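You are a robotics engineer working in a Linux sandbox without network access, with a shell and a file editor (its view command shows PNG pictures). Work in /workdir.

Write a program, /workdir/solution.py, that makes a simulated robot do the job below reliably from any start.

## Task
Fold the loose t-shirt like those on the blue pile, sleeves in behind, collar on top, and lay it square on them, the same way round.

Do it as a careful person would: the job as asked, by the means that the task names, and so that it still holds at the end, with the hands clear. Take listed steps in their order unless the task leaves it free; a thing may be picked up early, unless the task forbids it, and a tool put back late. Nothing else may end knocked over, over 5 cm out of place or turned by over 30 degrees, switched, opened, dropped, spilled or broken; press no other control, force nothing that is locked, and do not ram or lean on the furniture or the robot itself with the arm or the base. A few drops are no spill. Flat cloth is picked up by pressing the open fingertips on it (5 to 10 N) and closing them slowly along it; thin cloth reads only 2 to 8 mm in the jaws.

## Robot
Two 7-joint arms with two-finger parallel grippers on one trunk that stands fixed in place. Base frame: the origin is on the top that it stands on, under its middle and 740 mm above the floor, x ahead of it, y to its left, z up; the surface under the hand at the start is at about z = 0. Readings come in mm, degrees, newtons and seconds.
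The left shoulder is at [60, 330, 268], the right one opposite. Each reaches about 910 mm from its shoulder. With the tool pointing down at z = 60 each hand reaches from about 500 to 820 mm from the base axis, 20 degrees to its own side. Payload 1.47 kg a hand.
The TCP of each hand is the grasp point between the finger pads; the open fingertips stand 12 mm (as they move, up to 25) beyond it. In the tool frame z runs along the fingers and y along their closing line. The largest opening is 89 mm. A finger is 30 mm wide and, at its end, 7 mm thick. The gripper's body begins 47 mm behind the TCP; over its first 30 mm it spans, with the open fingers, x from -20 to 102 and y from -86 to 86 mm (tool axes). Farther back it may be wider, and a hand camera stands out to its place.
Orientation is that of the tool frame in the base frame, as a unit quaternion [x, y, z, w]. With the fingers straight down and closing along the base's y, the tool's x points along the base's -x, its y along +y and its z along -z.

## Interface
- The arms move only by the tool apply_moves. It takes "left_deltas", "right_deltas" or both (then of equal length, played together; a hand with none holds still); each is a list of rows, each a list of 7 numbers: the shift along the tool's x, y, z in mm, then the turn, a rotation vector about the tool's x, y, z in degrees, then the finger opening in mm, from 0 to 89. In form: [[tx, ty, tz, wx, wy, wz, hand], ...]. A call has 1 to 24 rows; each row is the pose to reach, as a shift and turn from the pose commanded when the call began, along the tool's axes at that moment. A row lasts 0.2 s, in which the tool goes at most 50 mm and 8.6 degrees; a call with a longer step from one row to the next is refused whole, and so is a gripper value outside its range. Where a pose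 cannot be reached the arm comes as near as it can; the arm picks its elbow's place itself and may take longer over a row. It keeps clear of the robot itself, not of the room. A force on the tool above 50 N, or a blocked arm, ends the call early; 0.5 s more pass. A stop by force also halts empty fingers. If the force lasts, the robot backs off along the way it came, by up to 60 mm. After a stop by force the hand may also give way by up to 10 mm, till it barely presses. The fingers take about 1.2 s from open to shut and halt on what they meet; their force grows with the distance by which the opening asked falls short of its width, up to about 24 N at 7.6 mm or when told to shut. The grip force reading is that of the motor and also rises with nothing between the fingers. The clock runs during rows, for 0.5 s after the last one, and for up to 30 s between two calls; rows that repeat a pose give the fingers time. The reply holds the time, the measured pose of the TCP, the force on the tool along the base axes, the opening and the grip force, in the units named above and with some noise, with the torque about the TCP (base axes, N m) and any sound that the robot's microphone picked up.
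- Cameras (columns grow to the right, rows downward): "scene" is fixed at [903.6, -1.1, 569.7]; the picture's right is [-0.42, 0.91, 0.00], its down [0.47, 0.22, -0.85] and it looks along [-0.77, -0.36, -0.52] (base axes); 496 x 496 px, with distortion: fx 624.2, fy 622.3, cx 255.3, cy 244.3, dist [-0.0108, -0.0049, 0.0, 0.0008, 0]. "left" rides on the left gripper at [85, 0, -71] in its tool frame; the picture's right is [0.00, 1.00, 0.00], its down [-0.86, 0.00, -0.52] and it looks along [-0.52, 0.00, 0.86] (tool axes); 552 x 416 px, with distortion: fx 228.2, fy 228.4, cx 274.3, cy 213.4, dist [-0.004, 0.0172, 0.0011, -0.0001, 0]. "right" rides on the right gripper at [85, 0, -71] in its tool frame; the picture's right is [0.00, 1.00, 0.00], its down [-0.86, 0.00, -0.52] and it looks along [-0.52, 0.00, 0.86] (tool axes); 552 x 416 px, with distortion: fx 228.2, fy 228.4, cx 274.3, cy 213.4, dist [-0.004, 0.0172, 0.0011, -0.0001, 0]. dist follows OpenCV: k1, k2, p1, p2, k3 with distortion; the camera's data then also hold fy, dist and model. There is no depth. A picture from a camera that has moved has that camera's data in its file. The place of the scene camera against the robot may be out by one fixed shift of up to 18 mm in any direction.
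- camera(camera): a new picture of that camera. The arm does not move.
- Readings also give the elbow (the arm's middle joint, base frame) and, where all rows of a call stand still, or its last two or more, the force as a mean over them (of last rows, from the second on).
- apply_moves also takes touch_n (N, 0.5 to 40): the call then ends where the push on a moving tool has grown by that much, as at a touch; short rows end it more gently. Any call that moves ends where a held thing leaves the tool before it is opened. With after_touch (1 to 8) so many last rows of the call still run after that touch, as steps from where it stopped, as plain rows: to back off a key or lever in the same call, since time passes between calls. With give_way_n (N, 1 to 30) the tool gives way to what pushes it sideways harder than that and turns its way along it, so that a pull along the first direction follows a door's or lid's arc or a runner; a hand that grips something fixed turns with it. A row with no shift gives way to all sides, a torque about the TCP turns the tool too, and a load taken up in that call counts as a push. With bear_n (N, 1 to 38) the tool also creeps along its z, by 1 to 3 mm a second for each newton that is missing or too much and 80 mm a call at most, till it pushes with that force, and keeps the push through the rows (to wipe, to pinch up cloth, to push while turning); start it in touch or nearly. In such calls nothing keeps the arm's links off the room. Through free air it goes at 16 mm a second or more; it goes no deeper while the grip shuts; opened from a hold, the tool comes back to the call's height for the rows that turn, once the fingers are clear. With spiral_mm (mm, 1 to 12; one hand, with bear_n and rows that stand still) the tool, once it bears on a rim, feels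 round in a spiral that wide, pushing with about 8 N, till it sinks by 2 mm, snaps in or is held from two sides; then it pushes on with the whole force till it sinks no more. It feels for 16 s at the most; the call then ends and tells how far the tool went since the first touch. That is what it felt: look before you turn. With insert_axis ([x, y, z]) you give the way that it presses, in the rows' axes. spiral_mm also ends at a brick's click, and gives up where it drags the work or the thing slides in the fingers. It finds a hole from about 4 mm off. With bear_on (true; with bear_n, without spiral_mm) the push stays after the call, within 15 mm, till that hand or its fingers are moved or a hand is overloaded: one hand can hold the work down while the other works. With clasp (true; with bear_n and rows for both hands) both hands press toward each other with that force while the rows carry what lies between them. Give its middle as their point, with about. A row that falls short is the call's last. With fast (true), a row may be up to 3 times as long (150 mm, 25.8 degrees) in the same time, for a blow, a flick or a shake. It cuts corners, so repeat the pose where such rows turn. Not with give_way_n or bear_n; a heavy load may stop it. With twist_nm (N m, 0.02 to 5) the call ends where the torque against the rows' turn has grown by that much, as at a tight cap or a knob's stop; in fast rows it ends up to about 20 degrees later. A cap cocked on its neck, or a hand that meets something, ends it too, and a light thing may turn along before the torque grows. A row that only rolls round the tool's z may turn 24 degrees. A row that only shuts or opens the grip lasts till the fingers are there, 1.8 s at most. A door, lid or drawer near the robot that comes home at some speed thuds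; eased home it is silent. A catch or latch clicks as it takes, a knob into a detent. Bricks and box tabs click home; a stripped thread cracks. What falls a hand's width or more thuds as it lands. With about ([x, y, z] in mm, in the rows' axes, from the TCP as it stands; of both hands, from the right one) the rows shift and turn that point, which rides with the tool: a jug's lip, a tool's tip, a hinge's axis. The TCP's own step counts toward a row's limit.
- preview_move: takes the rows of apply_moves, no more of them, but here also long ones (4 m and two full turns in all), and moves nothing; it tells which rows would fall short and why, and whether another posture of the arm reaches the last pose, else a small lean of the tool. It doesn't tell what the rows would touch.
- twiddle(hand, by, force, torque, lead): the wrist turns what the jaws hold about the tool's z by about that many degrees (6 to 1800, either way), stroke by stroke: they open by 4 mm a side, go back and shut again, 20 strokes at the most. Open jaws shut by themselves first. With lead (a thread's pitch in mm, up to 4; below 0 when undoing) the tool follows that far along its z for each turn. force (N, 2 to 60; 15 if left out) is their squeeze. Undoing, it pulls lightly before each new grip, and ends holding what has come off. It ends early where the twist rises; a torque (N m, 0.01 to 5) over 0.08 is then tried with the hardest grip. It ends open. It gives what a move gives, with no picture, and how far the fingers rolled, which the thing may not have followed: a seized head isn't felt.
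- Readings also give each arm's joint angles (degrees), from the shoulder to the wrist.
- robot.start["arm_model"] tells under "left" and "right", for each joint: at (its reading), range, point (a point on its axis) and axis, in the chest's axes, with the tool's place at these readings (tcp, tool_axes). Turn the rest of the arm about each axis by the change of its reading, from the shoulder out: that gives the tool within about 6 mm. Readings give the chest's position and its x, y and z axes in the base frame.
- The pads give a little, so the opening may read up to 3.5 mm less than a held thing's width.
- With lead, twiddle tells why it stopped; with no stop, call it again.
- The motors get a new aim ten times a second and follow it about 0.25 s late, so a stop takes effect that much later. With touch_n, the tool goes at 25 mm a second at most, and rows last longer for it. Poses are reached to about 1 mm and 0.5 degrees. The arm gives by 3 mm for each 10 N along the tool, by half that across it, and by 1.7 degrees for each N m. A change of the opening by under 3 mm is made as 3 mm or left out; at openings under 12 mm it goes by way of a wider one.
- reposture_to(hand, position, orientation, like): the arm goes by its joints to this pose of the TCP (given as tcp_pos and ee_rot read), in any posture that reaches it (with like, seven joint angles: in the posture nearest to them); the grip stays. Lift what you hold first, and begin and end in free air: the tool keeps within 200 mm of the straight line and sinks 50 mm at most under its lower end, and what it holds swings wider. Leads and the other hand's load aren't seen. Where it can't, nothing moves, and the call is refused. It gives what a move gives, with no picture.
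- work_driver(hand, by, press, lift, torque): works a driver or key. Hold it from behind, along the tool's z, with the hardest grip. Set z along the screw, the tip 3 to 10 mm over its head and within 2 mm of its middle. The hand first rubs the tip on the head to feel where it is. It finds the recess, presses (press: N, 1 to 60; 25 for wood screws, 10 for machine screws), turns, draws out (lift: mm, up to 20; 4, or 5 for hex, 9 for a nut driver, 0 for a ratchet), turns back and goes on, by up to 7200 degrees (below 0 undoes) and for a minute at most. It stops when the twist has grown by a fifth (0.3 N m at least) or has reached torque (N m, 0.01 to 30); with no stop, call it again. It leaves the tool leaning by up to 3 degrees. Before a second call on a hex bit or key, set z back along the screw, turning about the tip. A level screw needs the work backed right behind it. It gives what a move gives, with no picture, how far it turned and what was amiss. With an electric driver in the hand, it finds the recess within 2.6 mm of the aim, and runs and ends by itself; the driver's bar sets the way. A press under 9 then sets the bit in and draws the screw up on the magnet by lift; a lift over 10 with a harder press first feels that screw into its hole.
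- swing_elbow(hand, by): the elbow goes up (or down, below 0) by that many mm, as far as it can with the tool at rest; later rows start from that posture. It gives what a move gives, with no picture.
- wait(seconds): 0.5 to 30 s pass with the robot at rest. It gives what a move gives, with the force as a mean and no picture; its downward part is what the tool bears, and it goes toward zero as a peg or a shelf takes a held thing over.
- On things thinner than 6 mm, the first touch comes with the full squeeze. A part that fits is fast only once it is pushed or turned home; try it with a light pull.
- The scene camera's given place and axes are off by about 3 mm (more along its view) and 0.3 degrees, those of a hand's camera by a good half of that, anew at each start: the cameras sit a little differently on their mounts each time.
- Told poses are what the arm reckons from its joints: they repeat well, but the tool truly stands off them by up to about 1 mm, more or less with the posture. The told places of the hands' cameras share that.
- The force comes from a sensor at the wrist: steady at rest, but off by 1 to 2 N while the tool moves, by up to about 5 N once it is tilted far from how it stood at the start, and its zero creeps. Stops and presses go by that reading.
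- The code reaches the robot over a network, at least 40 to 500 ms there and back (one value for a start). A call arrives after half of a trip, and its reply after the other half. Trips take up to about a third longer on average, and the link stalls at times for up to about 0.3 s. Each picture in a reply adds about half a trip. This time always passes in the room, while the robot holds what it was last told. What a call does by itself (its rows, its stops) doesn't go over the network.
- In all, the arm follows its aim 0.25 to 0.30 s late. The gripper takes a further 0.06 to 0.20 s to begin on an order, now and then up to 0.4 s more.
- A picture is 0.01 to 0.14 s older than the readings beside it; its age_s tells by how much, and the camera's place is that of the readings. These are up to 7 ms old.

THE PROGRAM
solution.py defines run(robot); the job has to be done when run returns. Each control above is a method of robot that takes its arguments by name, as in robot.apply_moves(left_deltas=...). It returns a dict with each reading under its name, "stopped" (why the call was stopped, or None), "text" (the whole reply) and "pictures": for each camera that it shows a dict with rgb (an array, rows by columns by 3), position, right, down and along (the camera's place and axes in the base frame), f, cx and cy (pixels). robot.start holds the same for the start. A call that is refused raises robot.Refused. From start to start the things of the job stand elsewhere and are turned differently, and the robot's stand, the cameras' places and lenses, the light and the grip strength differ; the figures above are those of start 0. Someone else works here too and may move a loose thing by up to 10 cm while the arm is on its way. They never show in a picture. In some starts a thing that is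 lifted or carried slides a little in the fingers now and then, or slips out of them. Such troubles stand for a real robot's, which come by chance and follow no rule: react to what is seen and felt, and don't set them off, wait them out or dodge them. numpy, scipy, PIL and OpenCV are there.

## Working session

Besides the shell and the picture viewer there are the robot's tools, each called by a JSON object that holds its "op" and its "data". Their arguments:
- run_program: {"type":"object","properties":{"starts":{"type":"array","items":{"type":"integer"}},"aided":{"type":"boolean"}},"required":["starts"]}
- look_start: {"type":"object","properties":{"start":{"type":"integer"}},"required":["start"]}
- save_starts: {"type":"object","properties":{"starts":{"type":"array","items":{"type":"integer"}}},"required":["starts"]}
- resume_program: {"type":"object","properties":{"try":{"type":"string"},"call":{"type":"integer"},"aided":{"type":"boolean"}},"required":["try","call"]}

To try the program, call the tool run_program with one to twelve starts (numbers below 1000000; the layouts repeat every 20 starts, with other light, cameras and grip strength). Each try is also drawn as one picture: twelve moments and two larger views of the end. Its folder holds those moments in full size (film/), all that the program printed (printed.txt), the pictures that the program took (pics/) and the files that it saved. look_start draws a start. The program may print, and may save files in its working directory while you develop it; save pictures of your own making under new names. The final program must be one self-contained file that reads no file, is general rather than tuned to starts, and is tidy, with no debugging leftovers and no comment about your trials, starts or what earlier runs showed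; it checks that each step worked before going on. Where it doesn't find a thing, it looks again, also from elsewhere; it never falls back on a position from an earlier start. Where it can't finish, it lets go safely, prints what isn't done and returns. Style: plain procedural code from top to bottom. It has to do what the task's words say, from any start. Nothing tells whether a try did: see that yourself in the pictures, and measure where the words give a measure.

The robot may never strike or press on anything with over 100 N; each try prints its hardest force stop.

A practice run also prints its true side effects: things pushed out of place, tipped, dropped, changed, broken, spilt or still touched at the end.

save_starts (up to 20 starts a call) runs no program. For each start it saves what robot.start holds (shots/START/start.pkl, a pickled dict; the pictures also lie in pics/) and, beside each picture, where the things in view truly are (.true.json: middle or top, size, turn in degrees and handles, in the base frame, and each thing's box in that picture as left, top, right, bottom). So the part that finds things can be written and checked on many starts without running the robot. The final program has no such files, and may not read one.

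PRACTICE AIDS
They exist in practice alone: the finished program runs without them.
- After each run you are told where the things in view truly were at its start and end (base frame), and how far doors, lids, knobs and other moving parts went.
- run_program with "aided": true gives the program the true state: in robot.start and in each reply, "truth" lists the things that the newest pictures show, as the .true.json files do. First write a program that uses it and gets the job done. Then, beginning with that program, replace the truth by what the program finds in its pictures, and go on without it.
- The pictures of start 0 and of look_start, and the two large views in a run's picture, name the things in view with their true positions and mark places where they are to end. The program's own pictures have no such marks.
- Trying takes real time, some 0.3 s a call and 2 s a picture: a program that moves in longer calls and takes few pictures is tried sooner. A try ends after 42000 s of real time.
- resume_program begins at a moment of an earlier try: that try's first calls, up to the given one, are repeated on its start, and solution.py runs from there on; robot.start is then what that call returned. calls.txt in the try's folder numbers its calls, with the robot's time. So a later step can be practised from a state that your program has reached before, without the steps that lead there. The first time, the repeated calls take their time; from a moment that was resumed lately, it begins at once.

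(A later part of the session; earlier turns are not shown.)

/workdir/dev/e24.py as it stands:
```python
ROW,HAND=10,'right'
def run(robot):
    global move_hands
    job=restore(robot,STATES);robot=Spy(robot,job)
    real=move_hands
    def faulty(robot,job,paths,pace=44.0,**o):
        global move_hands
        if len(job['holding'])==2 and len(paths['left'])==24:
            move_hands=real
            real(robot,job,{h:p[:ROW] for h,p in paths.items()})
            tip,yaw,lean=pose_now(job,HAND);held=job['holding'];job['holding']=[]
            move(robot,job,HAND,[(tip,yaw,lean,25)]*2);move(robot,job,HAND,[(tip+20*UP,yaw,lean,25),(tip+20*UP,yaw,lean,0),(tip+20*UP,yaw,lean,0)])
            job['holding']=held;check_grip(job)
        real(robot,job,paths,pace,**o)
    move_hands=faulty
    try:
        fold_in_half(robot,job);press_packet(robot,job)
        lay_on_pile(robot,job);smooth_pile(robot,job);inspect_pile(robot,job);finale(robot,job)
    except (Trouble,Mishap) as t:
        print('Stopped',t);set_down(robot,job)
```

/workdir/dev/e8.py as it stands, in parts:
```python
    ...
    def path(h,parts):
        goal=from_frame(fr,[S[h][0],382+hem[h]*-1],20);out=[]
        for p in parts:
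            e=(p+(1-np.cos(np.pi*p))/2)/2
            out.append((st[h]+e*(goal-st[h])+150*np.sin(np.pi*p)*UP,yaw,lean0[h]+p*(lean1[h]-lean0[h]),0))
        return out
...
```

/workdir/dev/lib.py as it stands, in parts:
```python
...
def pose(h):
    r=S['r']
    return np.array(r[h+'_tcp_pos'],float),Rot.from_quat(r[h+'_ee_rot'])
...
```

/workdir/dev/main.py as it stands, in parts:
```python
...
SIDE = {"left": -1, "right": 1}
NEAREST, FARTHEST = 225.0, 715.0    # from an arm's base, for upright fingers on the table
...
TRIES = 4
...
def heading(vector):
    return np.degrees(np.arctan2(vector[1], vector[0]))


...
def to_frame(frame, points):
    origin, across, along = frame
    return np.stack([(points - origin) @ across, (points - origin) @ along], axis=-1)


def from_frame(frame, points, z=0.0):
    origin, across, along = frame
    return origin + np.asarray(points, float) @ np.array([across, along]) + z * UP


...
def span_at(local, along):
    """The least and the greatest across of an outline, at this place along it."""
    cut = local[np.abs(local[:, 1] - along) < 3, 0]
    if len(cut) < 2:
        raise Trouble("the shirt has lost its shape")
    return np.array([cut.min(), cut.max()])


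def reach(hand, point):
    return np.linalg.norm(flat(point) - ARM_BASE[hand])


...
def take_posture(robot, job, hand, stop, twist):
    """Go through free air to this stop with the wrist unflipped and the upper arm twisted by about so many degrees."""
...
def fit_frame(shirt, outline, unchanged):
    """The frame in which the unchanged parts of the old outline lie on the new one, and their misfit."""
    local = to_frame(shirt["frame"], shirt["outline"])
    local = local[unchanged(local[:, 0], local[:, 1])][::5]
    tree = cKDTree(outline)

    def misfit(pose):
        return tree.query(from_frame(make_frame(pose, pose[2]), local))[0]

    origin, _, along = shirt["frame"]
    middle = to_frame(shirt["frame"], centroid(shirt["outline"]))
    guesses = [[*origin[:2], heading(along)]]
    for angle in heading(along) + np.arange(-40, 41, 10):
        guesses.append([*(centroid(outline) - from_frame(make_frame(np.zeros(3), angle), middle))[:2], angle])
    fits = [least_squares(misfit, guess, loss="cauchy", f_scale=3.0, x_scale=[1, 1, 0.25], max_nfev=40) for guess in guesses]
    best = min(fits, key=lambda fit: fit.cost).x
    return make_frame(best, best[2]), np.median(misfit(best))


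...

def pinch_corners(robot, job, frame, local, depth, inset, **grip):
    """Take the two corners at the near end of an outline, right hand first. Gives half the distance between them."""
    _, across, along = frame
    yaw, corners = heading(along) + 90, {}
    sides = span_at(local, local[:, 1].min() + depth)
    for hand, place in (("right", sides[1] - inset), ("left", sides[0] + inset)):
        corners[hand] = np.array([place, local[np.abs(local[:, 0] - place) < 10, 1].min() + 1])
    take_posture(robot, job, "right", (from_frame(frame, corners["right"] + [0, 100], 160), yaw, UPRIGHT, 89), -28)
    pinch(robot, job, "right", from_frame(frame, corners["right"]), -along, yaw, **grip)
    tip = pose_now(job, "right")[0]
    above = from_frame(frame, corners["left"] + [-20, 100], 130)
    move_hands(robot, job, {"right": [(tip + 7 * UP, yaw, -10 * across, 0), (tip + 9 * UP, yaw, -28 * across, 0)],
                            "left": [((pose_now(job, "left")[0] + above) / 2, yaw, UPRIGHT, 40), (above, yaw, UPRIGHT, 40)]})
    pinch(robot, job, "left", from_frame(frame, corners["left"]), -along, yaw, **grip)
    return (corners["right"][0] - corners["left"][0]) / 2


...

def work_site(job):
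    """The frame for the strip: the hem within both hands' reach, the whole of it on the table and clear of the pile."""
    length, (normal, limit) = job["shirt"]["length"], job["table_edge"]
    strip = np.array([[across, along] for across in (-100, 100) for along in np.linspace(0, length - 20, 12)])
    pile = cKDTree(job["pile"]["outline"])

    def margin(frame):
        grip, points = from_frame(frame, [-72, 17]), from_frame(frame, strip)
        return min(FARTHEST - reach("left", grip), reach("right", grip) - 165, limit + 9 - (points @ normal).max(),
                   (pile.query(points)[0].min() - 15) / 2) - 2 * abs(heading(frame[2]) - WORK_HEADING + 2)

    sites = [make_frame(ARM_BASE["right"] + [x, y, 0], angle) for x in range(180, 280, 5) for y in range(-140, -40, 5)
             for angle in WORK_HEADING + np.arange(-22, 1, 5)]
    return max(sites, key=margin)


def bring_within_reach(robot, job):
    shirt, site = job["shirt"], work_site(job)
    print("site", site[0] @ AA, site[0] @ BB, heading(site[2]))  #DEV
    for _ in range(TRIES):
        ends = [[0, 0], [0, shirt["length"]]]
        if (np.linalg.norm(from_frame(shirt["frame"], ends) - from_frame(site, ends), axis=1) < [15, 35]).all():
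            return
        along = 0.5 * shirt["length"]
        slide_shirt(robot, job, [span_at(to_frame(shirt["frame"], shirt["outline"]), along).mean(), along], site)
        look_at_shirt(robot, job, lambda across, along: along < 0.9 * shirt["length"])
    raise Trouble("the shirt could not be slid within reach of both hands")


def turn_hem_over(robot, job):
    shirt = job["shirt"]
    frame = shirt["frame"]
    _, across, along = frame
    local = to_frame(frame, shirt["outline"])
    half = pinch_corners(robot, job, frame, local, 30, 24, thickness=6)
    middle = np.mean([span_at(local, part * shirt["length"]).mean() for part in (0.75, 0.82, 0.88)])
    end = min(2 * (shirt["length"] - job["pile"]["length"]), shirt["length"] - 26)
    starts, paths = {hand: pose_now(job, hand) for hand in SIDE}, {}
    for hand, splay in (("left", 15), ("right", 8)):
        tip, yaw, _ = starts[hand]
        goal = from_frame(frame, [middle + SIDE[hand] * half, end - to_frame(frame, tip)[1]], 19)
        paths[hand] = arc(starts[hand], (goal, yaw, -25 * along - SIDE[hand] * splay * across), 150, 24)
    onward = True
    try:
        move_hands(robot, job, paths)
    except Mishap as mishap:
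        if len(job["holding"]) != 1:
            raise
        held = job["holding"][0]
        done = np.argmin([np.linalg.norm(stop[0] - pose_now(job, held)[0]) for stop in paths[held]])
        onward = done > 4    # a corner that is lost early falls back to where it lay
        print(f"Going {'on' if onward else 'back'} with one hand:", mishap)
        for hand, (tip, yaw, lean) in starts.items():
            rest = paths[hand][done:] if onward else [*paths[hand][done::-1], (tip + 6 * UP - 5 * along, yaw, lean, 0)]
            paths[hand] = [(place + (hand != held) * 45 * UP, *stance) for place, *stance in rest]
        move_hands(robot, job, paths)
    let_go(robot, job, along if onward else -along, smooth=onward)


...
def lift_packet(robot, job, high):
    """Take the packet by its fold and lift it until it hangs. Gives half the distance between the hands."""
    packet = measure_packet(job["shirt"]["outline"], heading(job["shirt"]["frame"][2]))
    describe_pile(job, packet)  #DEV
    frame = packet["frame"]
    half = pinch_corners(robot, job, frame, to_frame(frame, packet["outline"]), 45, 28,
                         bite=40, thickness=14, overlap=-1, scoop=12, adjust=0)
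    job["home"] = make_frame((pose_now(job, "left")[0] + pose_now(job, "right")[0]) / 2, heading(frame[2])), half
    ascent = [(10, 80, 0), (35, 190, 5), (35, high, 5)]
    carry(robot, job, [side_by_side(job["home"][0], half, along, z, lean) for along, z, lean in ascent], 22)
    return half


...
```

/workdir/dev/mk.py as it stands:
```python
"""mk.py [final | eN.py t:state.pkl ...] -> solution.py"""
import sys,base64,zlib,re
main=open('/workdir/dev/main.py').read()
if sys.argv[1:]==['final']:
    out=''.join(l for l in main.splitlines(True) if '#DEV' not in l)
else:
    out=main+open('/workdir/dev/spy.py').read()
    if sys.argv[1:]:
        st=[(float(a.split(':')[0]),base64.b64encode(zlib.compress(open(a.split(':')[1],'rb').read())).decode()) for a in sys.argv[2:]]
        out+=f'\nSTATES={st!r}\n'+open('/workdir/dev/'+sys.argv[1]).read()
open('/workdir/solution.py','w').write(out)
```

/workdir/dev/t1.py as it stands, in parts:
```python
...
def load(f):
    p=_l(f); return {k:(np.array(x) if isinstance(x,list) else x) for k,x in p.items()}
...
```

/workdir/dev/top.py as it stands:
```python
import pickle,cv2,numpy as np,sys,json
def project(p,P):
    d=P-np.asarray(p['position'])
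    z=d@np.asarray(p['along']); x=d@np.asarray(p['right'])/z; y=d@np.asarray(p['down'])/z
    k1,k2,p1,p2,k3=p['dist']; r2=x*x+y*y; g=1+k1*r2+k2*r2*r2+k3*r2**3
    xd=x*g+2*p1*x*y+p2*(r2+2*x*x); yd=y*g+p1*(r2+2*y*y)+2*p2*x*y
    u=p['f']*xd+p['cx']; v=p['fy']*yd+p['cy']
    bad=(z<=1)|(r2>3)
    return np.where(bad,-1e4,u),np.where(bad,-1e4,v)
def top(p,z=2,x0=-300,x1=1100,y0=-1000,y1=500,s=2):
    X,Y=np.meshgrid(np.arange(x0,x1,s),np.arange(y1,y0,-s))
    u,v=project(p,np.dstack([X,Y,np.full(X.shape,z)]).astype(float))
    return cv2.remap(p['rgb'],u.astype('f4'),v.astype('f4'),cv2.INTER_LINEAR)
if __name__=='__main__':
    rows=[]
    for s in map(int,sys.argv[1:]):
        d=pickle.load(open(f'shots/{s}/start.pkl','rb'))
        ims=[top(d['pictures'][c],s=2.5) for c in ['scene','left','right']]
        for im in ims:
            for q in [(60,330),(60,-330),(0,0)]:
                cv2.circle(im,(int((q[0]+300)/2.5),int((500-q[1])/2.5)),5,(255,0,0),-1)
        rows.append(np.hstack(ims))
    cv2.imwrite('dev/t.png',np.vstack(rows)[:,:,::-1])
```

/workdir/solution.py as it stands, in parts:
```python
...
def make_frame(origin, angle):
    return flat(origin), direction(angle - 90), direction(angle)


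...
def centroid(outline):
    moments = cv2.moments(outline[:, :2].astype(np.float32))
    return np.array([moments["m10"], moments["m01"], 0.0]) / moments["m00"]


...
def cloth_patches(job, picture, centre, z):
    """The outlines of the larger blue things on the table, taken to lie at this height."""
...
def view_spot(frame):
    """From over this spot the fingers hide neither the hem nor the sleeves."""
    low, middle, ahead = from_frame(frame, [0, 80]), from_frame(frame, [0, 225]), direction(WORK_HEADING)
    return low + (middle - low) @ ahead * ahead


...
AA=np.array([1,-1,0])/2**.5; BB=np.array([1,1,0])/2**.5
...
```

{"op": "resume_program", "data": {"try": "024_start47", "call": 73}}

```text
start 47: the program ran to its end; ended at 326 s after 77 calls; force stops 0; side effects: none; picture: runs/051_start47/film.png
truly, at the start (base frame, mm): blue t-shirt middle [501.0, -401.0, 2.0], its own corners (two of the hem, then the upper outer ends) [[466.0, -684.0, 2.0], [221.0, -459.0, 2.0], [393.0, -146.0, 3.0], [764.0, -488.0, 3.0]], the middle of its top edge [638.0, -252.0, 2.0], 100% lying open; folded blue t-shirt middle [169.0, -75.0, 31.0], turned 143.0 degrees; folded blue t-shirt middle [159.0, -84.0, 10.0], turned 140.0 degrees
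truly, at the end (base frame, mm): blue t-shirt middle [444.0, -259.0, 7.0], its own corners (two of the hem, then the upper outer ends) [[326.0, -445.0, 19.0], [282.0, -393.0, 12.0], [559.0, -211.0, 22.0], [488.0, -142.0, 10.0]], the middle of its top edge [584.0, -122.0, 2.0], 52% lying open
,395.0) Fz=0.1 w=88.5 gf=0.0 q=[-5, -10, 17, 99, 10, 81, -33] eb=-180  
## o=(485,-98) hd=42.9 fit=0.2 v=3..427 top=24.0 15:-60/-14 65:-73/97 115:-83/96 165:-89/93 215:-91/91 265:-90/90 315:-91/92 365:-93/91 415:-87/87
site 487.90367901871775 -98.99494936611664 43.0
SAVED slid call 132 t 288.3
133 take_posture  t=293.1 r (570,20,160.6) Fz=-0.1 w=88.5 gf=0.0 q=[-13, -18, 4, 142, 1, 56, 37] eb=-209  
134 pinch         t=294.7 r (567,-62,50.6) Fz=-0.1 w=32.1 gf=0.1 q=[-18, -12, -4, 159, -1, 34, 27] eb=-199  
  edge offset 4.5 bare 0
136 pinch         t=296.3 r (567,-68,10.8) Fz=-0.2 w=32.1 gf=0.2 q=[-18, -4, -4, 161, -1, 24, 26] eb=-181  
137 pinch         t=297.8 r (568,-67,3.9) Fz=2.0 w=32.1 gf=0.1 q=[-18, -3, -4, 160, -1, 22, 26] eb=-177 stopped in row 4 (right hand): the force on the tool changed by as muc 
138 pinch         t=304.9 r (569,-53,3.5) Fz=7.3 w=7.5 gf=6.3 q=[-17, -1, -3, 159, 0, 22, 27] eb=-172  
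139 pinch_corners t=308.9 r (568,-53,9.9) Fz=0.1 w=7.5 gf=6.4 q=[-22, 16, -5, 133, 13, 59, 11] eb=-144  
139 pinch_corners t=308.9 l (428,10,130.4) Fz=-0.2 w=39.6 gf=0.1 q=[52, 50, 30, 61, -23, 75, 32] eb=219  
140 pinch         t=310.8 l (440,-73,49.7) Fz=-0.2 w=32.4 gf=0.0 q=[70, 73, 14, 28, -13, 80, 30] eb=138  
  edge offset 6.0 bare 0
142 pinch         t=312.1 l (442,-74,41.5) Fz=0.0 w=32.4 gf=0.1 q=[71, 76, 14, 24, -13, 81, 29] eb=135  left hand out of reach, approached as far as the arm can: row 1 (row 1: the arm is stretched; short by 10.0 mm and 0.0 degrees)
Looking again: the left hand does not reach the edge
143 rise          t=313.7 l (442,-74,63.7) Fz=0.4 w=32.4 gf=0.2 q=[72, 75, 13, 22, -13, 84, 29] eb=133  left hand out of reach, approached as far as the arm can: row 2 (row 2: the arm is stretched; short by 9.0 mm and 0.0 degrees)
144 rise          t=315.9 r (567,-53,129.9) Fz=-0.6 w=31.5 gf=0.1 q=[-21, 1, -6, 128, 10, 78, 16] eb=-172  
145 take_posture  t=317.9 l (346,67,169.9) Fz=-0.6 w=88.8 gf=0.0 q=[55, 22, 13, 94, -5, 64, 22] eb=236  
146 take_posture  t=320.3 l (64,488,320.2) Fz=-0.5 w=88.8 gf=0.2 q=[6, -28, 0, 124, 0, 84, -40] eb=216  
147 take_posture  t=322.0 r (548,17,170.3) Fz=-0.6 w=88.5 gf=0.1 q=[-16, 0, -2, 123, 14, 83, 25] eb=-168  
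148 take_posture  t=325.0 r (488,227,395.1) Fz=0.4 w=88.5 gf=0.1 q=[-5, -10, 18, 99, 10, 81, -34] eb=-180  
## o=(485,-98) hd=42.8 fit=0.3 v=2..427 top=24.0 15:-57/61 65:-71/98 115:-81/96 165:-88/94 215:-90/92 265:-90/90 315:-90/92 365:-92/92 415:-86/87
Stopped the hem could not be folded up
```

```bash
cd /workdir; (echo "ROW,HAND=10,'right'"; cat dev/e24.tpl) > dev/e24.py; python3 dev/mk.py e24.py 1:runs/024_start47/state_slid.pkl
```

```text
(no output)
```

{"op": "resume_program", "data": {"try": "024_start47", "call": 73}}

```text
start 47: the program ran to its end; ended at 338 s after 79 calls; force stops 0; side effects: none; picture: runs/052_start47/film.png
truly, at the start (base frame, mm): blue t-shirt middle [501.0, -401.0, 2.0], its own corners (two of the hem, then the upper outer ends) [[466.0, -684.0, 2.0], [221.0, -459.0, 2.0], [393.0, -146.0, 3.0], [764.0, -488.0, 3.0]], the middle of its top edge [638.0, -252.0, 2.0], 100% lying open; folded blue t-shirt middle [169.0, -75.0, 31.0], turned 143.0 degrees; folded blue t-shirt middle [159.0, -84.0, 10.0], turned 140.0 degrees
truly, at the end (base frame, mm): blue t-shirt middle [173.0, -69.0, 54.0], its own corners (two of the hem, then the upper outer ends) [[170.0, -74.0, 51.0], [102.0, -115.0, 50.0], [169.0, -143.0, 43.0], [98.0, -82.0, 60.0]], the middle of its top edge [90.0, -165.0, 30.0], 29% lying open
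b=276  
130 lay_on_pile   t=290.9 r (217,157,53.1) Fz=1.9 w=7.5 gf=25.1 q=[36, 45, 14, 91, 3, 103, 84] eb=51  
131 let_go        t=294.0 r (228,192,160.3) Fz=-1.9 w=29.7 gf=0.1 q=[30, 14, 16, 108, 9, 89, 77] eb=-71  
131 let_go        t=294.0 l (90,164,163.2) Fz=-0.5 w=30.0 gf=0.0 q=[23, -47, 23, 164, 50, 64, -17] eb=189  
132 take_posture  t=296.6 r (530,22,320.0) Fz=-0.1 w=29.7 gf=0.0 q=[-5, -28, 0, 124, 0, 84, 40] eb=-249  
133 take_posture  t=299.0 r (530,20,319.5) Fz=-0.1 w=88.5 gf=0.0 q=[-5, -29, 0, 125, 0, 84, 40] eb=-251  
134 press         t=300.9 l (225,151,92.0) Fz=0.1 w=44.1 gf=0.1 q=[-1, 6, 63, 133, -8, 44, 31] eb=284  
135 press         t=303.2 l (163,141,91.8) Fz=-0.2 w=44.1 gf=0.1 q=[4, -15, 62, 145, 19, 44, 15] eb=206  
136 press         t=305.4 l (103,132,91.8) Fz=-0.6 w=44.1 gf=0.1 q=[18, -29, 55, 153, 31, 49, 11] eb=186  
137 press         t=307.7 l (111,67,93.2) Fz=0.3 w=44.1 gf=0.1 q=[14, -23, 66, 146, 29, 48, 21] eb=186  
138 press         t=310.8 l (173,77,92.5) Fz=0.0 w=44.1 gf=0.1 q=[-9, -6, 83, 138, 8, 44, 31] eb=226  
139 press         t=313.0 l (234,86,92.8) Fz=0.3 w=44.1 gf=0.2 q=[7, 17, 64, 126, -21, 48, 48] eb=306  
140 press         t=315.4 l (182,17,96.6) Fz=0.0 w=44.1 gf=0.1 q=[13, 14, 68, 129, -18, 47, 57] eb=283  
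141 press         t=318.4 l (122,8,96.8) Fz=-0.3 w=44.1 gf=0.0 q=[9, -7, 76, 138, 10, 44, 41] eb=220  
142 press         t=320.4 l (121,9,95.3) Fz=-0.1 w=44.1 gf=0.1 q=[9, -8, 76, 138, 11, 44, 40] eb=216  
143 take_posture  t=322.0 l (106,128,170.3) Fz=-0.2 w=88.8 gf=0.1 q=[25, -34, 42, 146, 25, 63, 13] eb=198  
144 take_posture  t=324.9 l (64,488,319.9) Fz=0.0 w=88.8 gf=0.0 q=[7, -28, -2, 124, -1, 84, -39] eb=219  
145 take_posture  t=327.5 r (150,228,290.2) Fz=-0.2 w=88.5 gf=0.1 q=[75, 9, -5, 91, -12, 99, 115] eb=-102  
147 take_posture  t=329.4 r (150,112,290.4) Fz=-0.4 w=88.5 gf=0.0 q=[65, -11, 11, 114, -9, 98, 120] eb=-199  
## packet (173.0,66.4) hd=50.1 174x220 fill=0.94 top=64.0 edge=45.2,328.1 true pile (172.5,66.5) hd=53.0
Done: the shirt lies folded on the pile, at most 8 mm over its edges.
149 finale        t=332.9 r (346,103,71.2) Fz=-0.8 w=88.5 gf=0.0 q=[42, 8, -33, 138, 34, 73, 23] eb=-109  
## TRUE  top 24.0 c [(327, 18, 6)] corners [(448, 188, 5), (272, 219, 6), (198, -189, 14), (378, -220, 6)] own [(332, -208, 10), (240, -176, 15), (394, 127, 21), (297, 140, 10)] neck [(361, 213, 2)]
151 finale        t=337.1 r (599,102,299.8) Fz=-0.1 w=88.5 gf=0.1 q=[39, -10, -38, 110, -7, 79, 39] eb=-207
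```

```bash
cd /workdir; grep -nE "^## o|Looking|Going|poor" runs/051_start47/printed.txt runs/052_start47/printed.txt | cut -c1-190; ls runs/051_start47/pics | grep right.png | tail -9 | tr '\n' ' '; python3 dev/w.py 051_47:zR-7 051_47:zR-1 052_47:pR-2 052_47:R-1 cols=4 s=0.9
```

```text
runs/051_start47/printed.txt:20:Going back with one hand: the left hand holds no cloth
runs/051_start47/printed.txt:28:## o=(483,-97) hd=42.6 fit=0.7 v=3..427 top=24.0 15:-52/100 65:-68/98 115:-81/95 165:-87/93 215:-90/92 265:-89/90 315:-91/92 365:-92/92 415:-87/86
runs/051_start47/printed.txt:42:Looking again: the left hand does not reach the edge
runs/051_start47/printed.txt:49:## o=(485,-98) hd=42.9 fit=0.3 v=4..427 top=24.0 15:-58/56 65:-72/95 115:-83/94 165:-88/93 215:-91/91 265:-90/90 315:-91/92 365:-92/92 415:-87/87
runs/051_start47/printed.txt:63:Looking again: the left hand does not reach the edge
runs/051_start47/printed.txt:70:## o=(485,-98) hd=42.9 fit=0.2 v=3..427 top=24.0 15:-60/-14 65:-73/97 115:-83/96 165:-89/93 215:-91/91 265:-90/90 315:-91/92 365:-93/91 415:-87/87
runs/051_start47/printed.txt:84:Looking again: the left hand does not reach the edge
runs/051_start47/printed.txt:91:## o=(485,-98) hd=42.8 fit=0.3 v=2..427 top=24.0 15:-57/61 65:-71/98 115:-81/96 165:-88/94 215:-90/92 265:-90/90 315:-90/92 365:-92/92 415:-86/87
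runs/052_start47/printed.txt:20:Going on with one hand: the right hand holds no cloth
runs/052_start47/printed.txt:28:## o=(476,-96) hd=41.6 fit=0.6 v=214..428 top=24.0 215:-28/37 265:-91/88 315:-92/91 365:-93/93 415:-86/88
runs/052_start47/printed.txt:44:## o=(482,-97) hd=42.1 fit=0.7 v=214..428 top=24.0 215:-67/75 265:-91/87 315:-91/92 365:-94/93 415:-90/90
098_right.png 120_right.png 124_right.png 140_right.png 144_right.png 160_right.png 164_right.png 180_right.png 
```

View /workdir/dev/v.png

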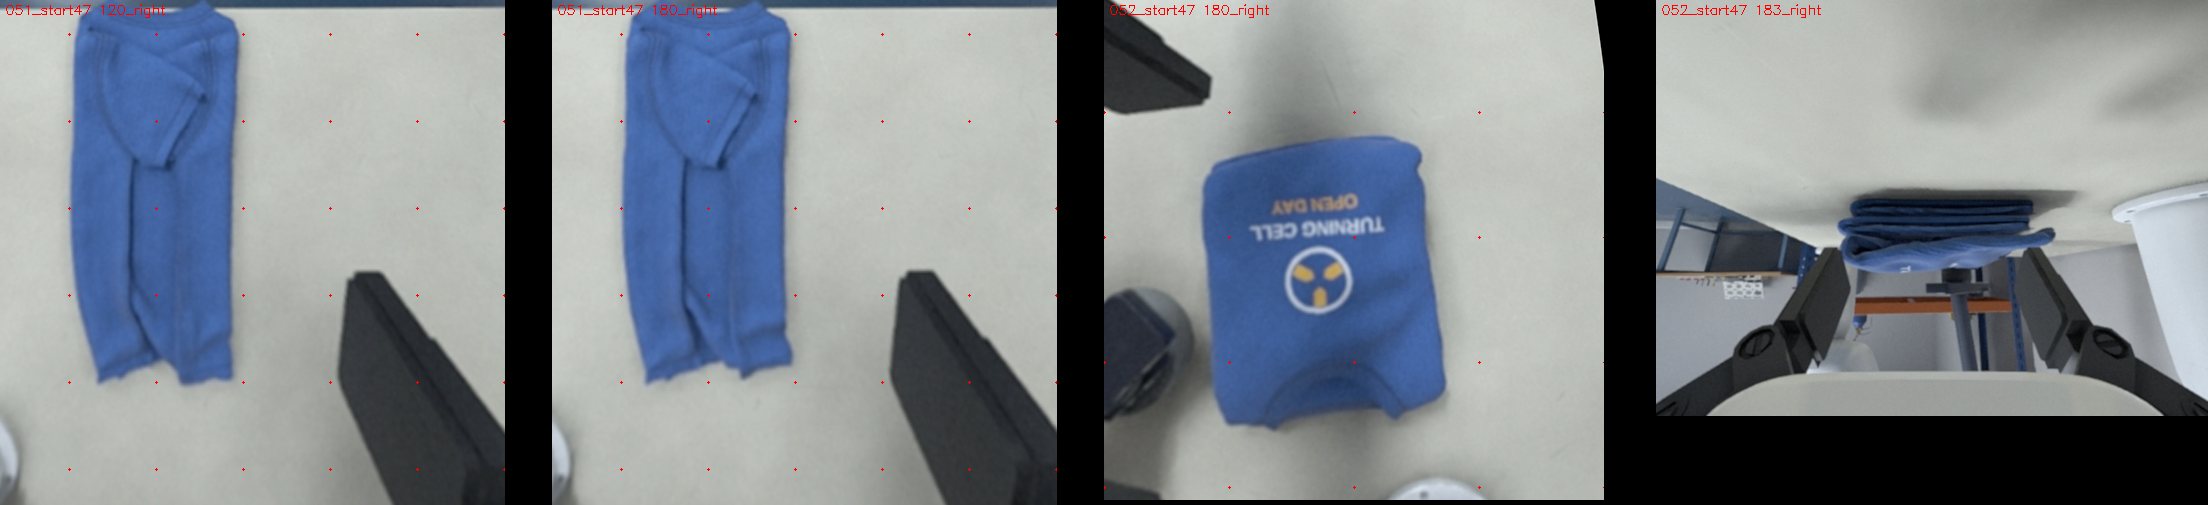

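```bash
cd /workdir; python3 - <<'E'
s=open('dev/main.py').read()
old=s[s.index('def pinch_corners'):s.index('    take_posture(robot, job, "right", (from_frame(frame, corners["right"] + [0, 100]')]
new='''def find_corners(thing, depth, inset):
    """Where each hand takes the near end of a shirt or packet, in its frame: this far in from its sides at this depth."""
    local = to_frame(thing["frame"], thing["outline"])
    places = span_at(local, local[:, 1].min() + depth) + [inset, -inset]
    return {hand: np.array([place, local[np.abs(local[:, 0] - place) < 10, 1].min() + 1])
            for hand, place in zip(SIDE, places)}


def pinch_corners(robot, job, frame, corners, **grip):
    """Take two corners at the near end, right hand first. Gives half the distance between them."""
    _, across, along = frame
    yaw = heading(along) + 90
'''
s=s.replace(old,new)
s=s.replace('''def work_site(job):
    """The frame for the strip: the hem within both hands' reach, the whole of it on the table and clear of the pile."""''','''def hem_corners(shirt):
    return find_corners(shirt, depth=30, inset=24)


def work_site(job, left_grip):
    """The frame for the strip: the hem within both hands' reach, the whole of it on the table and clear of the pile."""''')
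s=s.replace('grip, points = from_frame(frame, [-72, 17]), from_frame(frame, strip)','grip, points = from_frame(frame, left_grip), from_frame(frame, strip)')
old=s[s.index('def bring_within_reach'):s.index('        along = 0.5 * shirt["length"]')]
new='''def bring_within_reach(robot, job):
    shirt = job["shirt"]
    for _ in range(TRIES + 1):
        left_grip, ends = hem_corners(shirt)["left"] + [0, 16], [[0, 0], [0, shirt["length"]]]
        site = work_site(job, left_grip)
        misses = np.linalg.norm(from_frame(shirt["frame"], ends) - from_frame(site, ends), axis=1)
        print("site", site[0] @ AA, site[0] @ BB, heading(site[2]), left_grip, misses, reach("left", from_frame(shirt["frame"], left_grip)))  #DEV
        if (misses < [18, 35]).all() and reach("left", from_frame(shirt["frame"], left_grip)) < FARTHEST:
            return
'''
s=s.replace(old,new)
s=s.replace('half = pinch_corners(robot, job, frame, local, 30, 24, thickness=6)','half = pinch_corners(robot, job, frame, hem_corners(shirt), thickness=6)')
s=s.replace('''    half = pinch_corners(robot, job, frame, to_frame(frame, packet["outline"]), 45, 28,
''','''    half = pinch_corners(robot, job, frame, find_corners(packet, depth=45, inset=28),
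''')
open('dev/main.py','w').write(s)
E
python3 dev/mk.py; cat > /tmp/t.py <<'E'
import sys,glob,pickle
sys.path.insert(0,'/workdir')
from solution import *
for f in sorted(glob.glob('/workdir/runs/02[34]*/state_slid.pkl'))+sorted(glob.glob('/workdir/runs/033*/state_make_strip.pkl'))+['/workdir/runs/051_start47/state_slid.pkl']:
    job=pickle.load(open(f,'rb'));sh=job['shirt']
    g=hem_corners(sh)['left']+[0,16]
    out=[]
    for gg in (g,g+[10,0],g+[25,0],np.array([-72,17.])):
        s=work_site(job,gg);out.append(f"({s[0]@AA:.0f},{s[0]@BB:.0f},{heading(s[2]):.0f}|{reach('left',from_frame(s,gg)):.0f},{reach('right',from_frame(s,gg)):.0f})")
    print(f[14:26],g,f"now {reach('left',from_frame(sh['frame'],g)):.0f} pile a={job['pile']['frame'][0]@AA:.0f}",*out)
E
python3 /tmp/t.py
```

```text
024_start41/ [-74.6  22.1] now 693 pile a=196 (488,-106,43|703,176) (481,-106,43|705,179) (463,-110,43|705,174) (484,-103,43|702,175)
024_start45/ [-72.6  22.2] now 698 pile a=187 (484,-103,43|699,178) (477,-103,43|702,180) (463,-103,43|703,180) (484,-103,43|702,175)
024_start47/ [-68.3  18.1] now 703 pile a=175 (481,-99,43|700,178) (474,-99,43|703,180) (460,-99,43|704,180) (488,-99,43|704,180)
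024_start51/ [-68.5  18.4] now 703 pile a=190 (484,-103,43|705,178) (470,-103,43|701,175) (456,-103,43|702,175) (484,-103,43|702,175)
024_start53/ [-78.7  12.7] now 699 pile a=188 (495,-106,43|710,173) (481,-106,43|706,169) (467,-106,43|707,170) (488,-106,43|707,175)
024_start58/ [-73.9  19.7] now 705 pile a=199 (488,-106,43|704,176) (481,-106,43|707,178) (463,-110,43|707,173) (488,-106,43|707,175)
033_start100 [-65.   19.9] now 905 pile a=183 (477,-103,43|701,176) (470,-103,43|704,178) (456,-103,43|705,179) (488,-99,43|704,180)
033_start106 [-64.5  20. ] now 884 pile a=205 (477,-103,43|701,177) (470,-103,43|704,179) (456,-103,43|705,179) (484,-103,43|702,175)
033_start109 [-71.2  20.5] now 870 pile a=210 (484,-103,43|702,177) (474,-99,43|699,179) (460,-99,43|700,179) (488,-99,43|704,180)
033_start112 [-62.9  26.2] now 915 pile a=191 (474,-106,43|699,177) (467,-106,43|701,179) (453,-106,43|702,179) (484,-103,43|702,175)
033_start115 [-63.2  22.1] now 879 pile a=201 (477,-103,43|702,179) (467,-99,43|700,181) (453,-99,43|701,181) (488,-99,43|704,180)
033_start53/ [-66.6  21.5] now 925 pile a=188 (481,-113,43|707,172) (470,-110,43|705,174) (456,-110,43|706,174) (488,-106,43|707,175)
051_start47/ [-41.5  21.7] now 725 pile a=175 (456,-103,43|703,179) (445,-106,43|704,176) (438,-99,43|708,186) (488,-99,43|704,180)
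```

```bash
cd /workdir; sed -i 's/for _ in range(TRIES + 1):/for _ in range(TRIES):/' dev/main.py; (echo "ROW,HAND=4,'left'"; cat dev/e24.tpl) > dev/e24.py; python3 dev/mk.py e24.py 1:runs/024_start47/state_slid.pkl
```

```text
(no output)
```

{"op": "resume_program", "data": {"try": "024_start47", "call": 73}}

```text
start 47: the program ran to its end; ended at 281 s after 57 calls; force stops 0; side effects: none; picture: runs/053_start47/film.png
truly, at the start (base frame, mm): blue t-shirt middle [501.0, -401.0, 2.0], its own corners (two of the hem, then the upper outer ends) [[466.0, -684.0, 2.0], [221.0, -459.0, 2.0], [393.0, -146.0, 3.0], [764.0, -488.0, 3.0]], the middle of its top edge [638.0, -252.0, 2.0], 100% lying open; folded blue t-shirt middle [169.0, -75.0, 31.0], turned 143.0 degrees; folded blue t-shirt middle [159.0, -84.0, 10.0], turned 140.0 degrees
truly, at the end (base frame, mm): blue t-shirt middle [485.0, -140.0, 11.0], its own corners (two of the hem, then the upper outer ends) [[591.0, -107.0, 1.0], [547.0, -66.0, 11.0], [544.0, -165.0, 11.0], [488.0, -82.0, 5.0]], the middle of its top edge [581.0, -86.0, -10.0], 28% lying open
195  
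109 pinch         t=230.3 r (531,-77,4.4) Fz=2.5 w=32.1 gf=0.0 q=[-20, -9, -1, 168, -1, 22, 25] eb=-190 stopped in row 4 (right hand): the force on the tool changed by as muc 
110 pinch         t=237.3 r (531,-63,4.0) Fz=7.2 w=6.9 gf=5.0 q=[-18, -8, 0, 166, 0, 21, 27] eb=-186  
111 pinch_corners t=241.4 r (531,-63,10.9) Fz=0.7 w=6.9 gf=5.3 q=[-20, 10, -5, 141, 12, 57, 10] eb=-152  
111 pinch_corners t=241.4 l (405,9,130.4) Fz=0.5 w=40.5 gf=0.1 q=[49, 44, 32, 71, -23, 71, 35] eb=232  
112 pinch         t=243.6 l (426,-74,51.8) Fz=-0.1 w=31.5 gf=0.0 q=[64, 65, 27, 45, -26, 74, 39] eb=162  
  edge offset 5.5 bare 0
114 pinch         t=246.1 l (423,-80,8.4) Fz=0.0 w=31.5 gf=0.0 q=[64, 67, 27, 48, -26, 69, 39] eb=162  
115 pinch         t=247.6 l (425,-80,4.5) Fz=2.3 w=31.5 gf=0.2 q=[64, 69, 26, 46, -26, 70, 39] eb=158 stopped in row 3 (left hand): the force on the tool changed by as much 
116 pinch         t=254.6 l (424,-68,4.3) Fz=6.8 w=6.0 gf=5.8 q=[62, 66, 26, 51, -26, 67, 39] eb=169  
117 turn_hem_over t=260.2 l (397,273,10.2) Fz=-3.8 w=3.9 gf=27.9 q=[-2, 44, 43, 111, 0, 28, -15] eb=420  
117 turn_hem_over t=260.2 r (510,278,28.6) Fz=12.4 w=6.9 gf=5.1 q=[13, 46, 10, 78, -8, 82, 69] eb=23  
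118 let_go        t=263.8 r (508,317,87.3) Fz=13.1 w=30.3 gf=0.1 q=[5, 28, 15, 99, 2, 58, 62] eb=-42  
118 let_go        t=263.8 l (397,320,67.6) Fz=-14.0 w=30.0 gf=0.0 q=[21, 25, 20, 113, -15, 31, 6] eb=327  
119 take_posture  t=266.2 l (316,361,176.1) Fz=-0.4 w=88.8 gf=0.1 q=[10, 0, 25, 127, 3, 39, -12] eb=283  
120 take_posture  t=268.0 l (64,488,320.0) Fz=0.0 w=88.8 gf=0.0 q=[5, -29, 0, 125, 0, 84, -40] eb=216  
121 take_posture  t=269.4 r (493,290,170.1) Fz=-0.2 w=88.5 gf=0.0 q=[5, 17, 15, 101, 3, 67, 63] eb=-81  
122 take_posture  t=272.3 r (453,222,395.6) Fz=0.2 w=88.8 gf=0.1 q=[-2, -14, 17, 103, 10, 81, -31] eb=-196  
poor look 1.3727885988308257 False
124 take_posture  t=274.2 r (389,237,395.5) Fz=0.6 w=88.8 gf=0.0 q=[1, -17, 22, 105, 11, 80, -23] eb=-206  
poor look 1.9875424490365448 False
REFUSED reposture right
126 take_posture  t=277.4 r (650,336,393.9) Fz=0.1 w=88.8 gf=0.1 q=[3, 44, 14, 23, -3, 104, -34] eb=-3  right hand out of reach, approached as far as the arm can: row 7 (row 7: the arm is stretched; short by 16.0 mm and 0.0 degrees)
poor look 2.228031219084814 False
128 take_posture  t=280.6 r (338,288,394.8) Fz=0.5 w=88.8 gf=0.1 q=[13, -9, 21, 98, 5, 79, -11] eb=-177  
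poor look 1.56936515590076 False
Stopped the shirt is no longer recognised
```

```bash
cd /workdir; grep -nE "^## o|^site|Going" runs/053_start47/printed.txt | cut -c1-170; grep -h "turn_hem_over" runs/02[34]*/printed.txt | cut -c1-70 | paste - - | cut -c1-150; python3 dev/w.py 053_47:zR-6 053_47:zR-4 053_47:zR-3 cols=3
```

```text
1:site 480.8326112068523 -98.99494936611664 43.0 [-68.3  18.1] [4.5 6.3] 702.5596767382473
20:Going back with one hand: the left hand holds no cloth
28:## o=(485,-98) hd=43.0 fit=0.8 v=2..427 top=24.0 15:-47/98 65:-64/98 115:-79/94 165:-87/93 215:-90/92 265:-89/90 315:-90/92 365:-93/92 415:-87/87
29:site 441.94173824159213 -102.5304832720494 43.0 [-28.7  29.5] [43.3 43.5] 733.2802671338615
36:## o=(453,-104) hd=45.0 fit=1.4 v=2..431 top=24.0 15:-47/101 65:-63/99 115:-79/94 165:-89/91 215:-92/89 265:-92/89 315:-91/94 365:-91/95 415:-84/89
37:site 441.94173824159213 -102.5304832720494 43.0 [-28.1  29.2] [11.1  4.8] 708.6701444990894
 94 turn_hem_over t=226.3 l (427,301,13.3) Fz=-0.5 w=4.4 gf=28.2 q=[-2	 94 turn_hem_over t=226.3 r (569,288,18.1) Fz=-0.2 w=4.4 gf=27.9 q=[12
 94 turn_hem_over t=182.8 l (424,293,16.2) Fz=1.5 w=6.5 gf=10.4 q=[-2,	 94 turn_hem_over t=182.8 r (566,285,18.2) Fz=1.0 w=4.0 gf=28.5 q=[12,
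 86 turn_hem_over t=193.5 l (430,303,15.4) Fz=1.0 w=5.1 gf=4.0 q=[-1, 	 86 turn_hem_over t=193.5 r (569,287,18.3) Fz=-1.0 w=4.5 gf=27.7 q=[12
 94 turn_hem_over t=218.1 l (429,297,16.2) Fz=1.3 w=5.2 gf=16.3 q=[0, 	 94 turn_hem_over t=218.1 r (568,285,19.3) Fz=0.9 w=6.8 gf=5.1 q=[12, 
 64 turn_hem_over t=140.5 l (425,293,14.9) Fz=1.5 w=5.2 gf=6.0 q=[-17,	 64 turn_hem_over t=140.5 r (584,278,18.3) Fz=0.7 w=4.0 gf=24.4 q=[10,
 94 turn_hem_over t=189.0 l (426,289,14.5) Fz=1.7 w=8.0 gf=6.2 q=[-7, 	 94 turn_hem_over t=189.0 r (570,278,18.6) Fz=0.3 w=3.6 gf=23.2 q=[10,
```

View /workdir/dev/v.png

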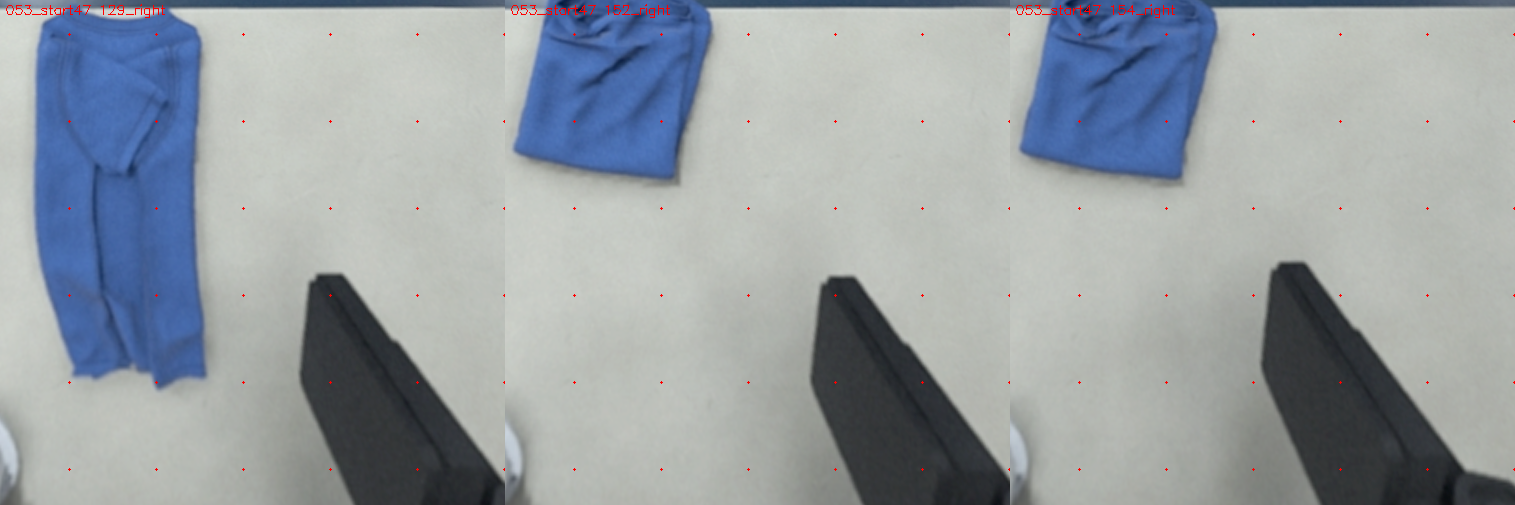

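```bash
cd /workdir; cat dev/v.py | head -30; cat > /tmp/t.py <<'E'
import sys,glob,pickle
sys.path.insert(0,'/workdir');sys.path.insert(0,'/workdir/dev')
from solution import *
from v import load
job=pickle.load(open('/workdir/runs/053_start47/state_slid.pkl','rb'));sh=job['shirt']
for n in (152,154):
    p=load(f'/workdir/runs/053_start47/pics/{n}_right.png')
    out=min(cloth_patches(job,p,view_spot(sh['frame']),10),key=lambda q:np.linalg.norm(centroid(q)-centroid(sh['outline'])))
    local=to_frame(sh['frame'],sh['outline']);local=local[local[:,1]>0.6*sh['length']][::5];tree=cKDTree(out)
    mis=lambda pose:tree.query(from_frame(make_frame(pose,pose[2]),local))[0]
    o,_,al=sh['frame'];mid=to_frame(sh['frame'],centroid(sh['outline']))
    gs=[[*o[:2],heading(al)]]+[[*(centroid(out)-from_frame(make_frame(np.zeros(3),a),mid))[:2],a] for a in heading(al)+np.arange(-40,41,10)]
    for g in gs:
        f=least_squares(mis,g,loss='cauchy',f_scale=3.0,x_scale=[1,1,.25],max_nfev=40);P=np.r_[f.x[:2],0]
        print(n,round(f.cost),round(P@AA),round(P@BB),round(f.x[2],1),np.median(mis(f.x)).round(1))
E
python3 /tmp/t.py
```

```text
"""v.py rundir [names...]  -> montage dev/v.png ; name with prefix t: gives top view in table frame"""
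import sys,json,glob,os,cv2,numpy as np
sys.path.insert(0,os.path.dirname(__file__))
from top import project
def load(f):
    p=json.load(open(f[:-4]+'.json')); p['rgb']=cv2.imread(f)[:,:,::-1].copy(); return p
A=np.array([1,-1,0])/2**.5; B=np.array([1,1,0])/2**.5
def ttop(p,z=3,a0=50,a1=950,b0=-280,b1=400,s=1.25):
    a,b=np.meshgrid(np.arange(a0,a1,s),np.arange(b1,b0,-s))
    P=a[...,None]*A+b[...,None]*B+np.array([0,0,z])
    u,v=project(p,P)
    im=cv2.remap(p['rgb'],u.astype('f4'),v.astype('f4'),cv2.INTER_CUBIC)
    for x in range(-1000,1000,100):
        for y in range(-1000,1000,100):
            cv2.circle(im,(int((x-a0)/s),int((b1-y)/s)),1,(255,0,0),-1)
    return im
def mont(ims,cols,out='dev/v.png'):
    H=max(i.shape[0] for i in ims);W=max(i.shape[1] for i in ims)
    ims=[np.pad(i,((0,H-i.shape[0]),(0,W-i.shape[1]),(0,0))) for i in ims]
    while len(ims)%cols: ims.append(np.zeros_like(ims[0]))
    cv2.imwrite(out,np.vstack([np.hstack(ims[i:i+cols]) for i in range(0,len(ims),cols)])[:,:,::-1])
if __name__=='__main__':
    d=sorted(glob.glob(f'runs/{sys.argv[1]}*'))[0]; names=sys.argv[2:]
    if not names: names=[os.path.basename(f)[:-4] for f in sorted(glob.glob(d+'/pics/*.png')) if not os.path.basename(f).startswith('000')]
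    ims=[]
    for n in names:
        t=n.startswith('t'); f=sorted(glob.glob(f"{d}/pics/{n.lstrip('t')}*.png"))[0]
        p=load(f); im=ttop(p) if t else p['rgb']
        cv2.putText(im,os.path.basename(f)[:-4],(5,18),0,0.55,(255,255,0),2); ims.append(im)
    mont(ims,min(len(ims),2 if any(n.startswith('t') for n in names) else 3))
152 363 381 -88 34.6 2.2
152 358 373 -84 33.1 1.4
152 362 371 -83 32.8 1.3
152 550 372 -70 32.3 1.5
152 675 377 -62 32.8 1.3
152 675 376 -61 32.7 1.1
152 360 378 -86 34.1 1.8
152 1815 553 -102 32.4 93.1
152 363 380 -87 34.4 2.0
152 360 378 -87 34.1 1.9
154 359 384 -89 35.2 2.6
154 354 377 -85 33.8 1.8
154 354 375 -85 33.6 1.7
154 550 374 -71 32.8 1.7
154 765 381 -57 33.4 2.9
154 615 378 -66 33.1 1.5
154 355 376 -85 33.8 1.8
154 354 379 -86 34.2 2.0
154 353 381 -87 34.5 2.1
154 355 379 -87 34.2 2.1
```

```bash
cd /workdir; python3 - <<'E'
s=open('dev/main.py').read()
s=s.replace('''    best = min(fits, key=lambda fit: fit.cost).x
''','''    best = min(fits, key=lambda fit: (abs(fit.x[2] - heading(along)) > 55, fit.cost)).x
''')
s=s.replace('''    for hand, splay in (("left", 15), ("right", 8)):
''','''    for hand, splay in (("left", 15), ("right", np.clip(92 - 1.2 * half, 8, 32))):    # keeps the wrists apart
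''')
open('dev/main.py','w').write(s)
E
python3 dev/mk.py e24.py 1:runs/024_start47/state_slid.pkl
```

```text
(no output)
```

{"op": "resume_program", "data": {"try": "024_start47", "call": 73}}

```text
start 47: the program ran to its end; ended at 385 s after 107 calls; force stops 0; side effects: none; picture: runs/054_start47/film.png
truly, at the start (base frame, mm): blue t-shirt middle [501.0, -401.0, 2.0], its own corners (two of the hem, then the upper outer ends) [[466.0, -684.0, 2.0], [221.0, -459.0, 2.0], [393.0, -146.0, 3.0], [764.0, -488.0, 3.0]], the middle of its top edge [638.0, -252.0, 2.0], 100% lying open; folded blue t-shirt middle [169.0, -75.0, 31.0], turned 143.0 degrees; folded blue t-shirt middle [159.0, -84.0, 10.0], turned 140.0 degrees
truly, at the end (base frame, mm): blue t-shirt middle [180.0, -67.0, 53.0], its own corners (two of the hem, then the upper outer ends) [[149.0, -146.0, 47.0], [105.0, -125.0, 49.0], [193.0, -135.0, 53.0], [122.0, -68.0, 55.0]], the middle of its top edge [119.0, -166.0, 45.0], 27% lying open
  
158 lay_on_pile   t=342.5 r (219,156,53.2) Fz=3.0 w=8.1 gf=22.0 q=[43, 44, 5, 91, 7, 103, 80] eb=49  
159 let_go        t=345.5 r (228,190,160.7) Fz=-1.5 w=30.0 gf=0.0 q=[39, 13, 5, 108, 11, 89, 75] eb=-73  
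159 let_go        t=345.5 l (88,166,163.3) Fz=-0.4 w=30.0 gf=0.2 q=[22, -48, 24, 164, 51, 65, -18] eb=183  
160 take_posture  t=347.6 r (531,20,320.4) Fz=-0.1 w=30.0 gf=0.0 q=[-5, -28, 0, 124, 0, 84, 40] eb=-251  
161 take_posture  t=349.2 r (530,22,319.5) Fz=-0.1 w=88.8 gf=0.0 q=[-5, -28, 0, 124, 0, 84, 40] eb=-250  
162 press         t=350.9 l (226,149,93.4) Fz=0.1 w=44.1 gf=0.0 q=[-2, 6, 64, 134, -7, 44, 31] eb=283  
163 press         t=353.1 l (163,142,90.9) Fz=0.2 w=44.1 gf=0.1 q=[4, -15, 63, 145, 19, 44, 15] eb=206  
164 press         t=356.0 l (103,132,93.0) Fz=-0.1 w=44.4 gf=0.2 q=[16, -30, 56, 153, 33, 50, 9] eb=180  
165 press         t=358.2 l (111,67,92.8) Fz=0.0 w=42.9 gf=0.0 q=[12, -24, 68, 146, 30, 48, 20] eb=180  
166 press         t=360.4 l (174,77,93.8) Fz=0.0 w=42.9 gf=0.1 q=[-11, -10, 84, 138, 14, 44, 27] eb=210  
167 press         t=362.8 l (235,87,92.2) Fz=-0.1 w=42.9 gf=0.0 q=[6, 19, 65, 126, -23, 48, 49] eb=311  
168 press         t=365.0 l (182,18,95.9) Fz=-0.3 w=42.9 gf=0.0 q=[12, 16, 70, 129, -20, 48, 58] eb=287  
169 press         t=367.3 l (121,8,95.9) Fz=-0.3 w=42.9 gf=0.0 q=[-15, 10, 102, 138, -14, 45, 59] eb=285  
170 press         t=369.2 l (121,8,96.0) Fz=-0.1 w=42.9 gf=0.1 q=[7, -9, 78, 138, 13, 44, 40] eb=213  
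171 take_posture  t=370.8 l (107,127,170.2) Fz=0.1 w=88.8 gf=0.0 q=[25, -34, 42, 146, 25, 63, 14] eb=197  
172 take_posture  t=372.9 l (63,489,320.3) Fz=0.4 w=88.8 gf=0.0 q=[7, -28, -1, 124, 0, 84, -39] eb=218  
173 take_posture  t=375.5 r (149,228,290.2) Fz=-0.7 w=88.8 gf=0.0 q=[74, 10, -4, 91, -13, 99, 115] eb=-102  
175 take_posture  t=377.6 r (149,113,289.5) Fz=-0.4 w=88.8 gf=0.0 q=[65, -11, 10, 114, -9, 98, 120] eb=-199  
## packet (180.4,70.1) hd=52.9 176x224 fill=0.90 top=63.0 edge=45.2,328.1 true pile (172.5,66.5) hd=53.0
Done: the shirt lies folded on the pile, at most 7 mm over its edges.
177 finale        t=381.0 r (347,103,72.5) Fz=-1.0 w=88.8 gf=0.0 q=[42, 8, -34, 138, 34, 73, 23] eb=-110  
## TRUE  top 24.0 c [(327, 18, 6)] corners [(448, 188, 5), (272, 219, 6), (198, -189, 14), (378, -220, 6)] own [(332, -208, 10), (240, -176, 15), (394, 127, 21), (297, 140, 10)] neck [(361, 213, 2)]
179 finale        t=384.4 r (600,100,300.7) Fz=-0.1 w=88.8 gf=0.1 q=[38, -11, -37, 110, -7, 79, 39] eb=-209
```

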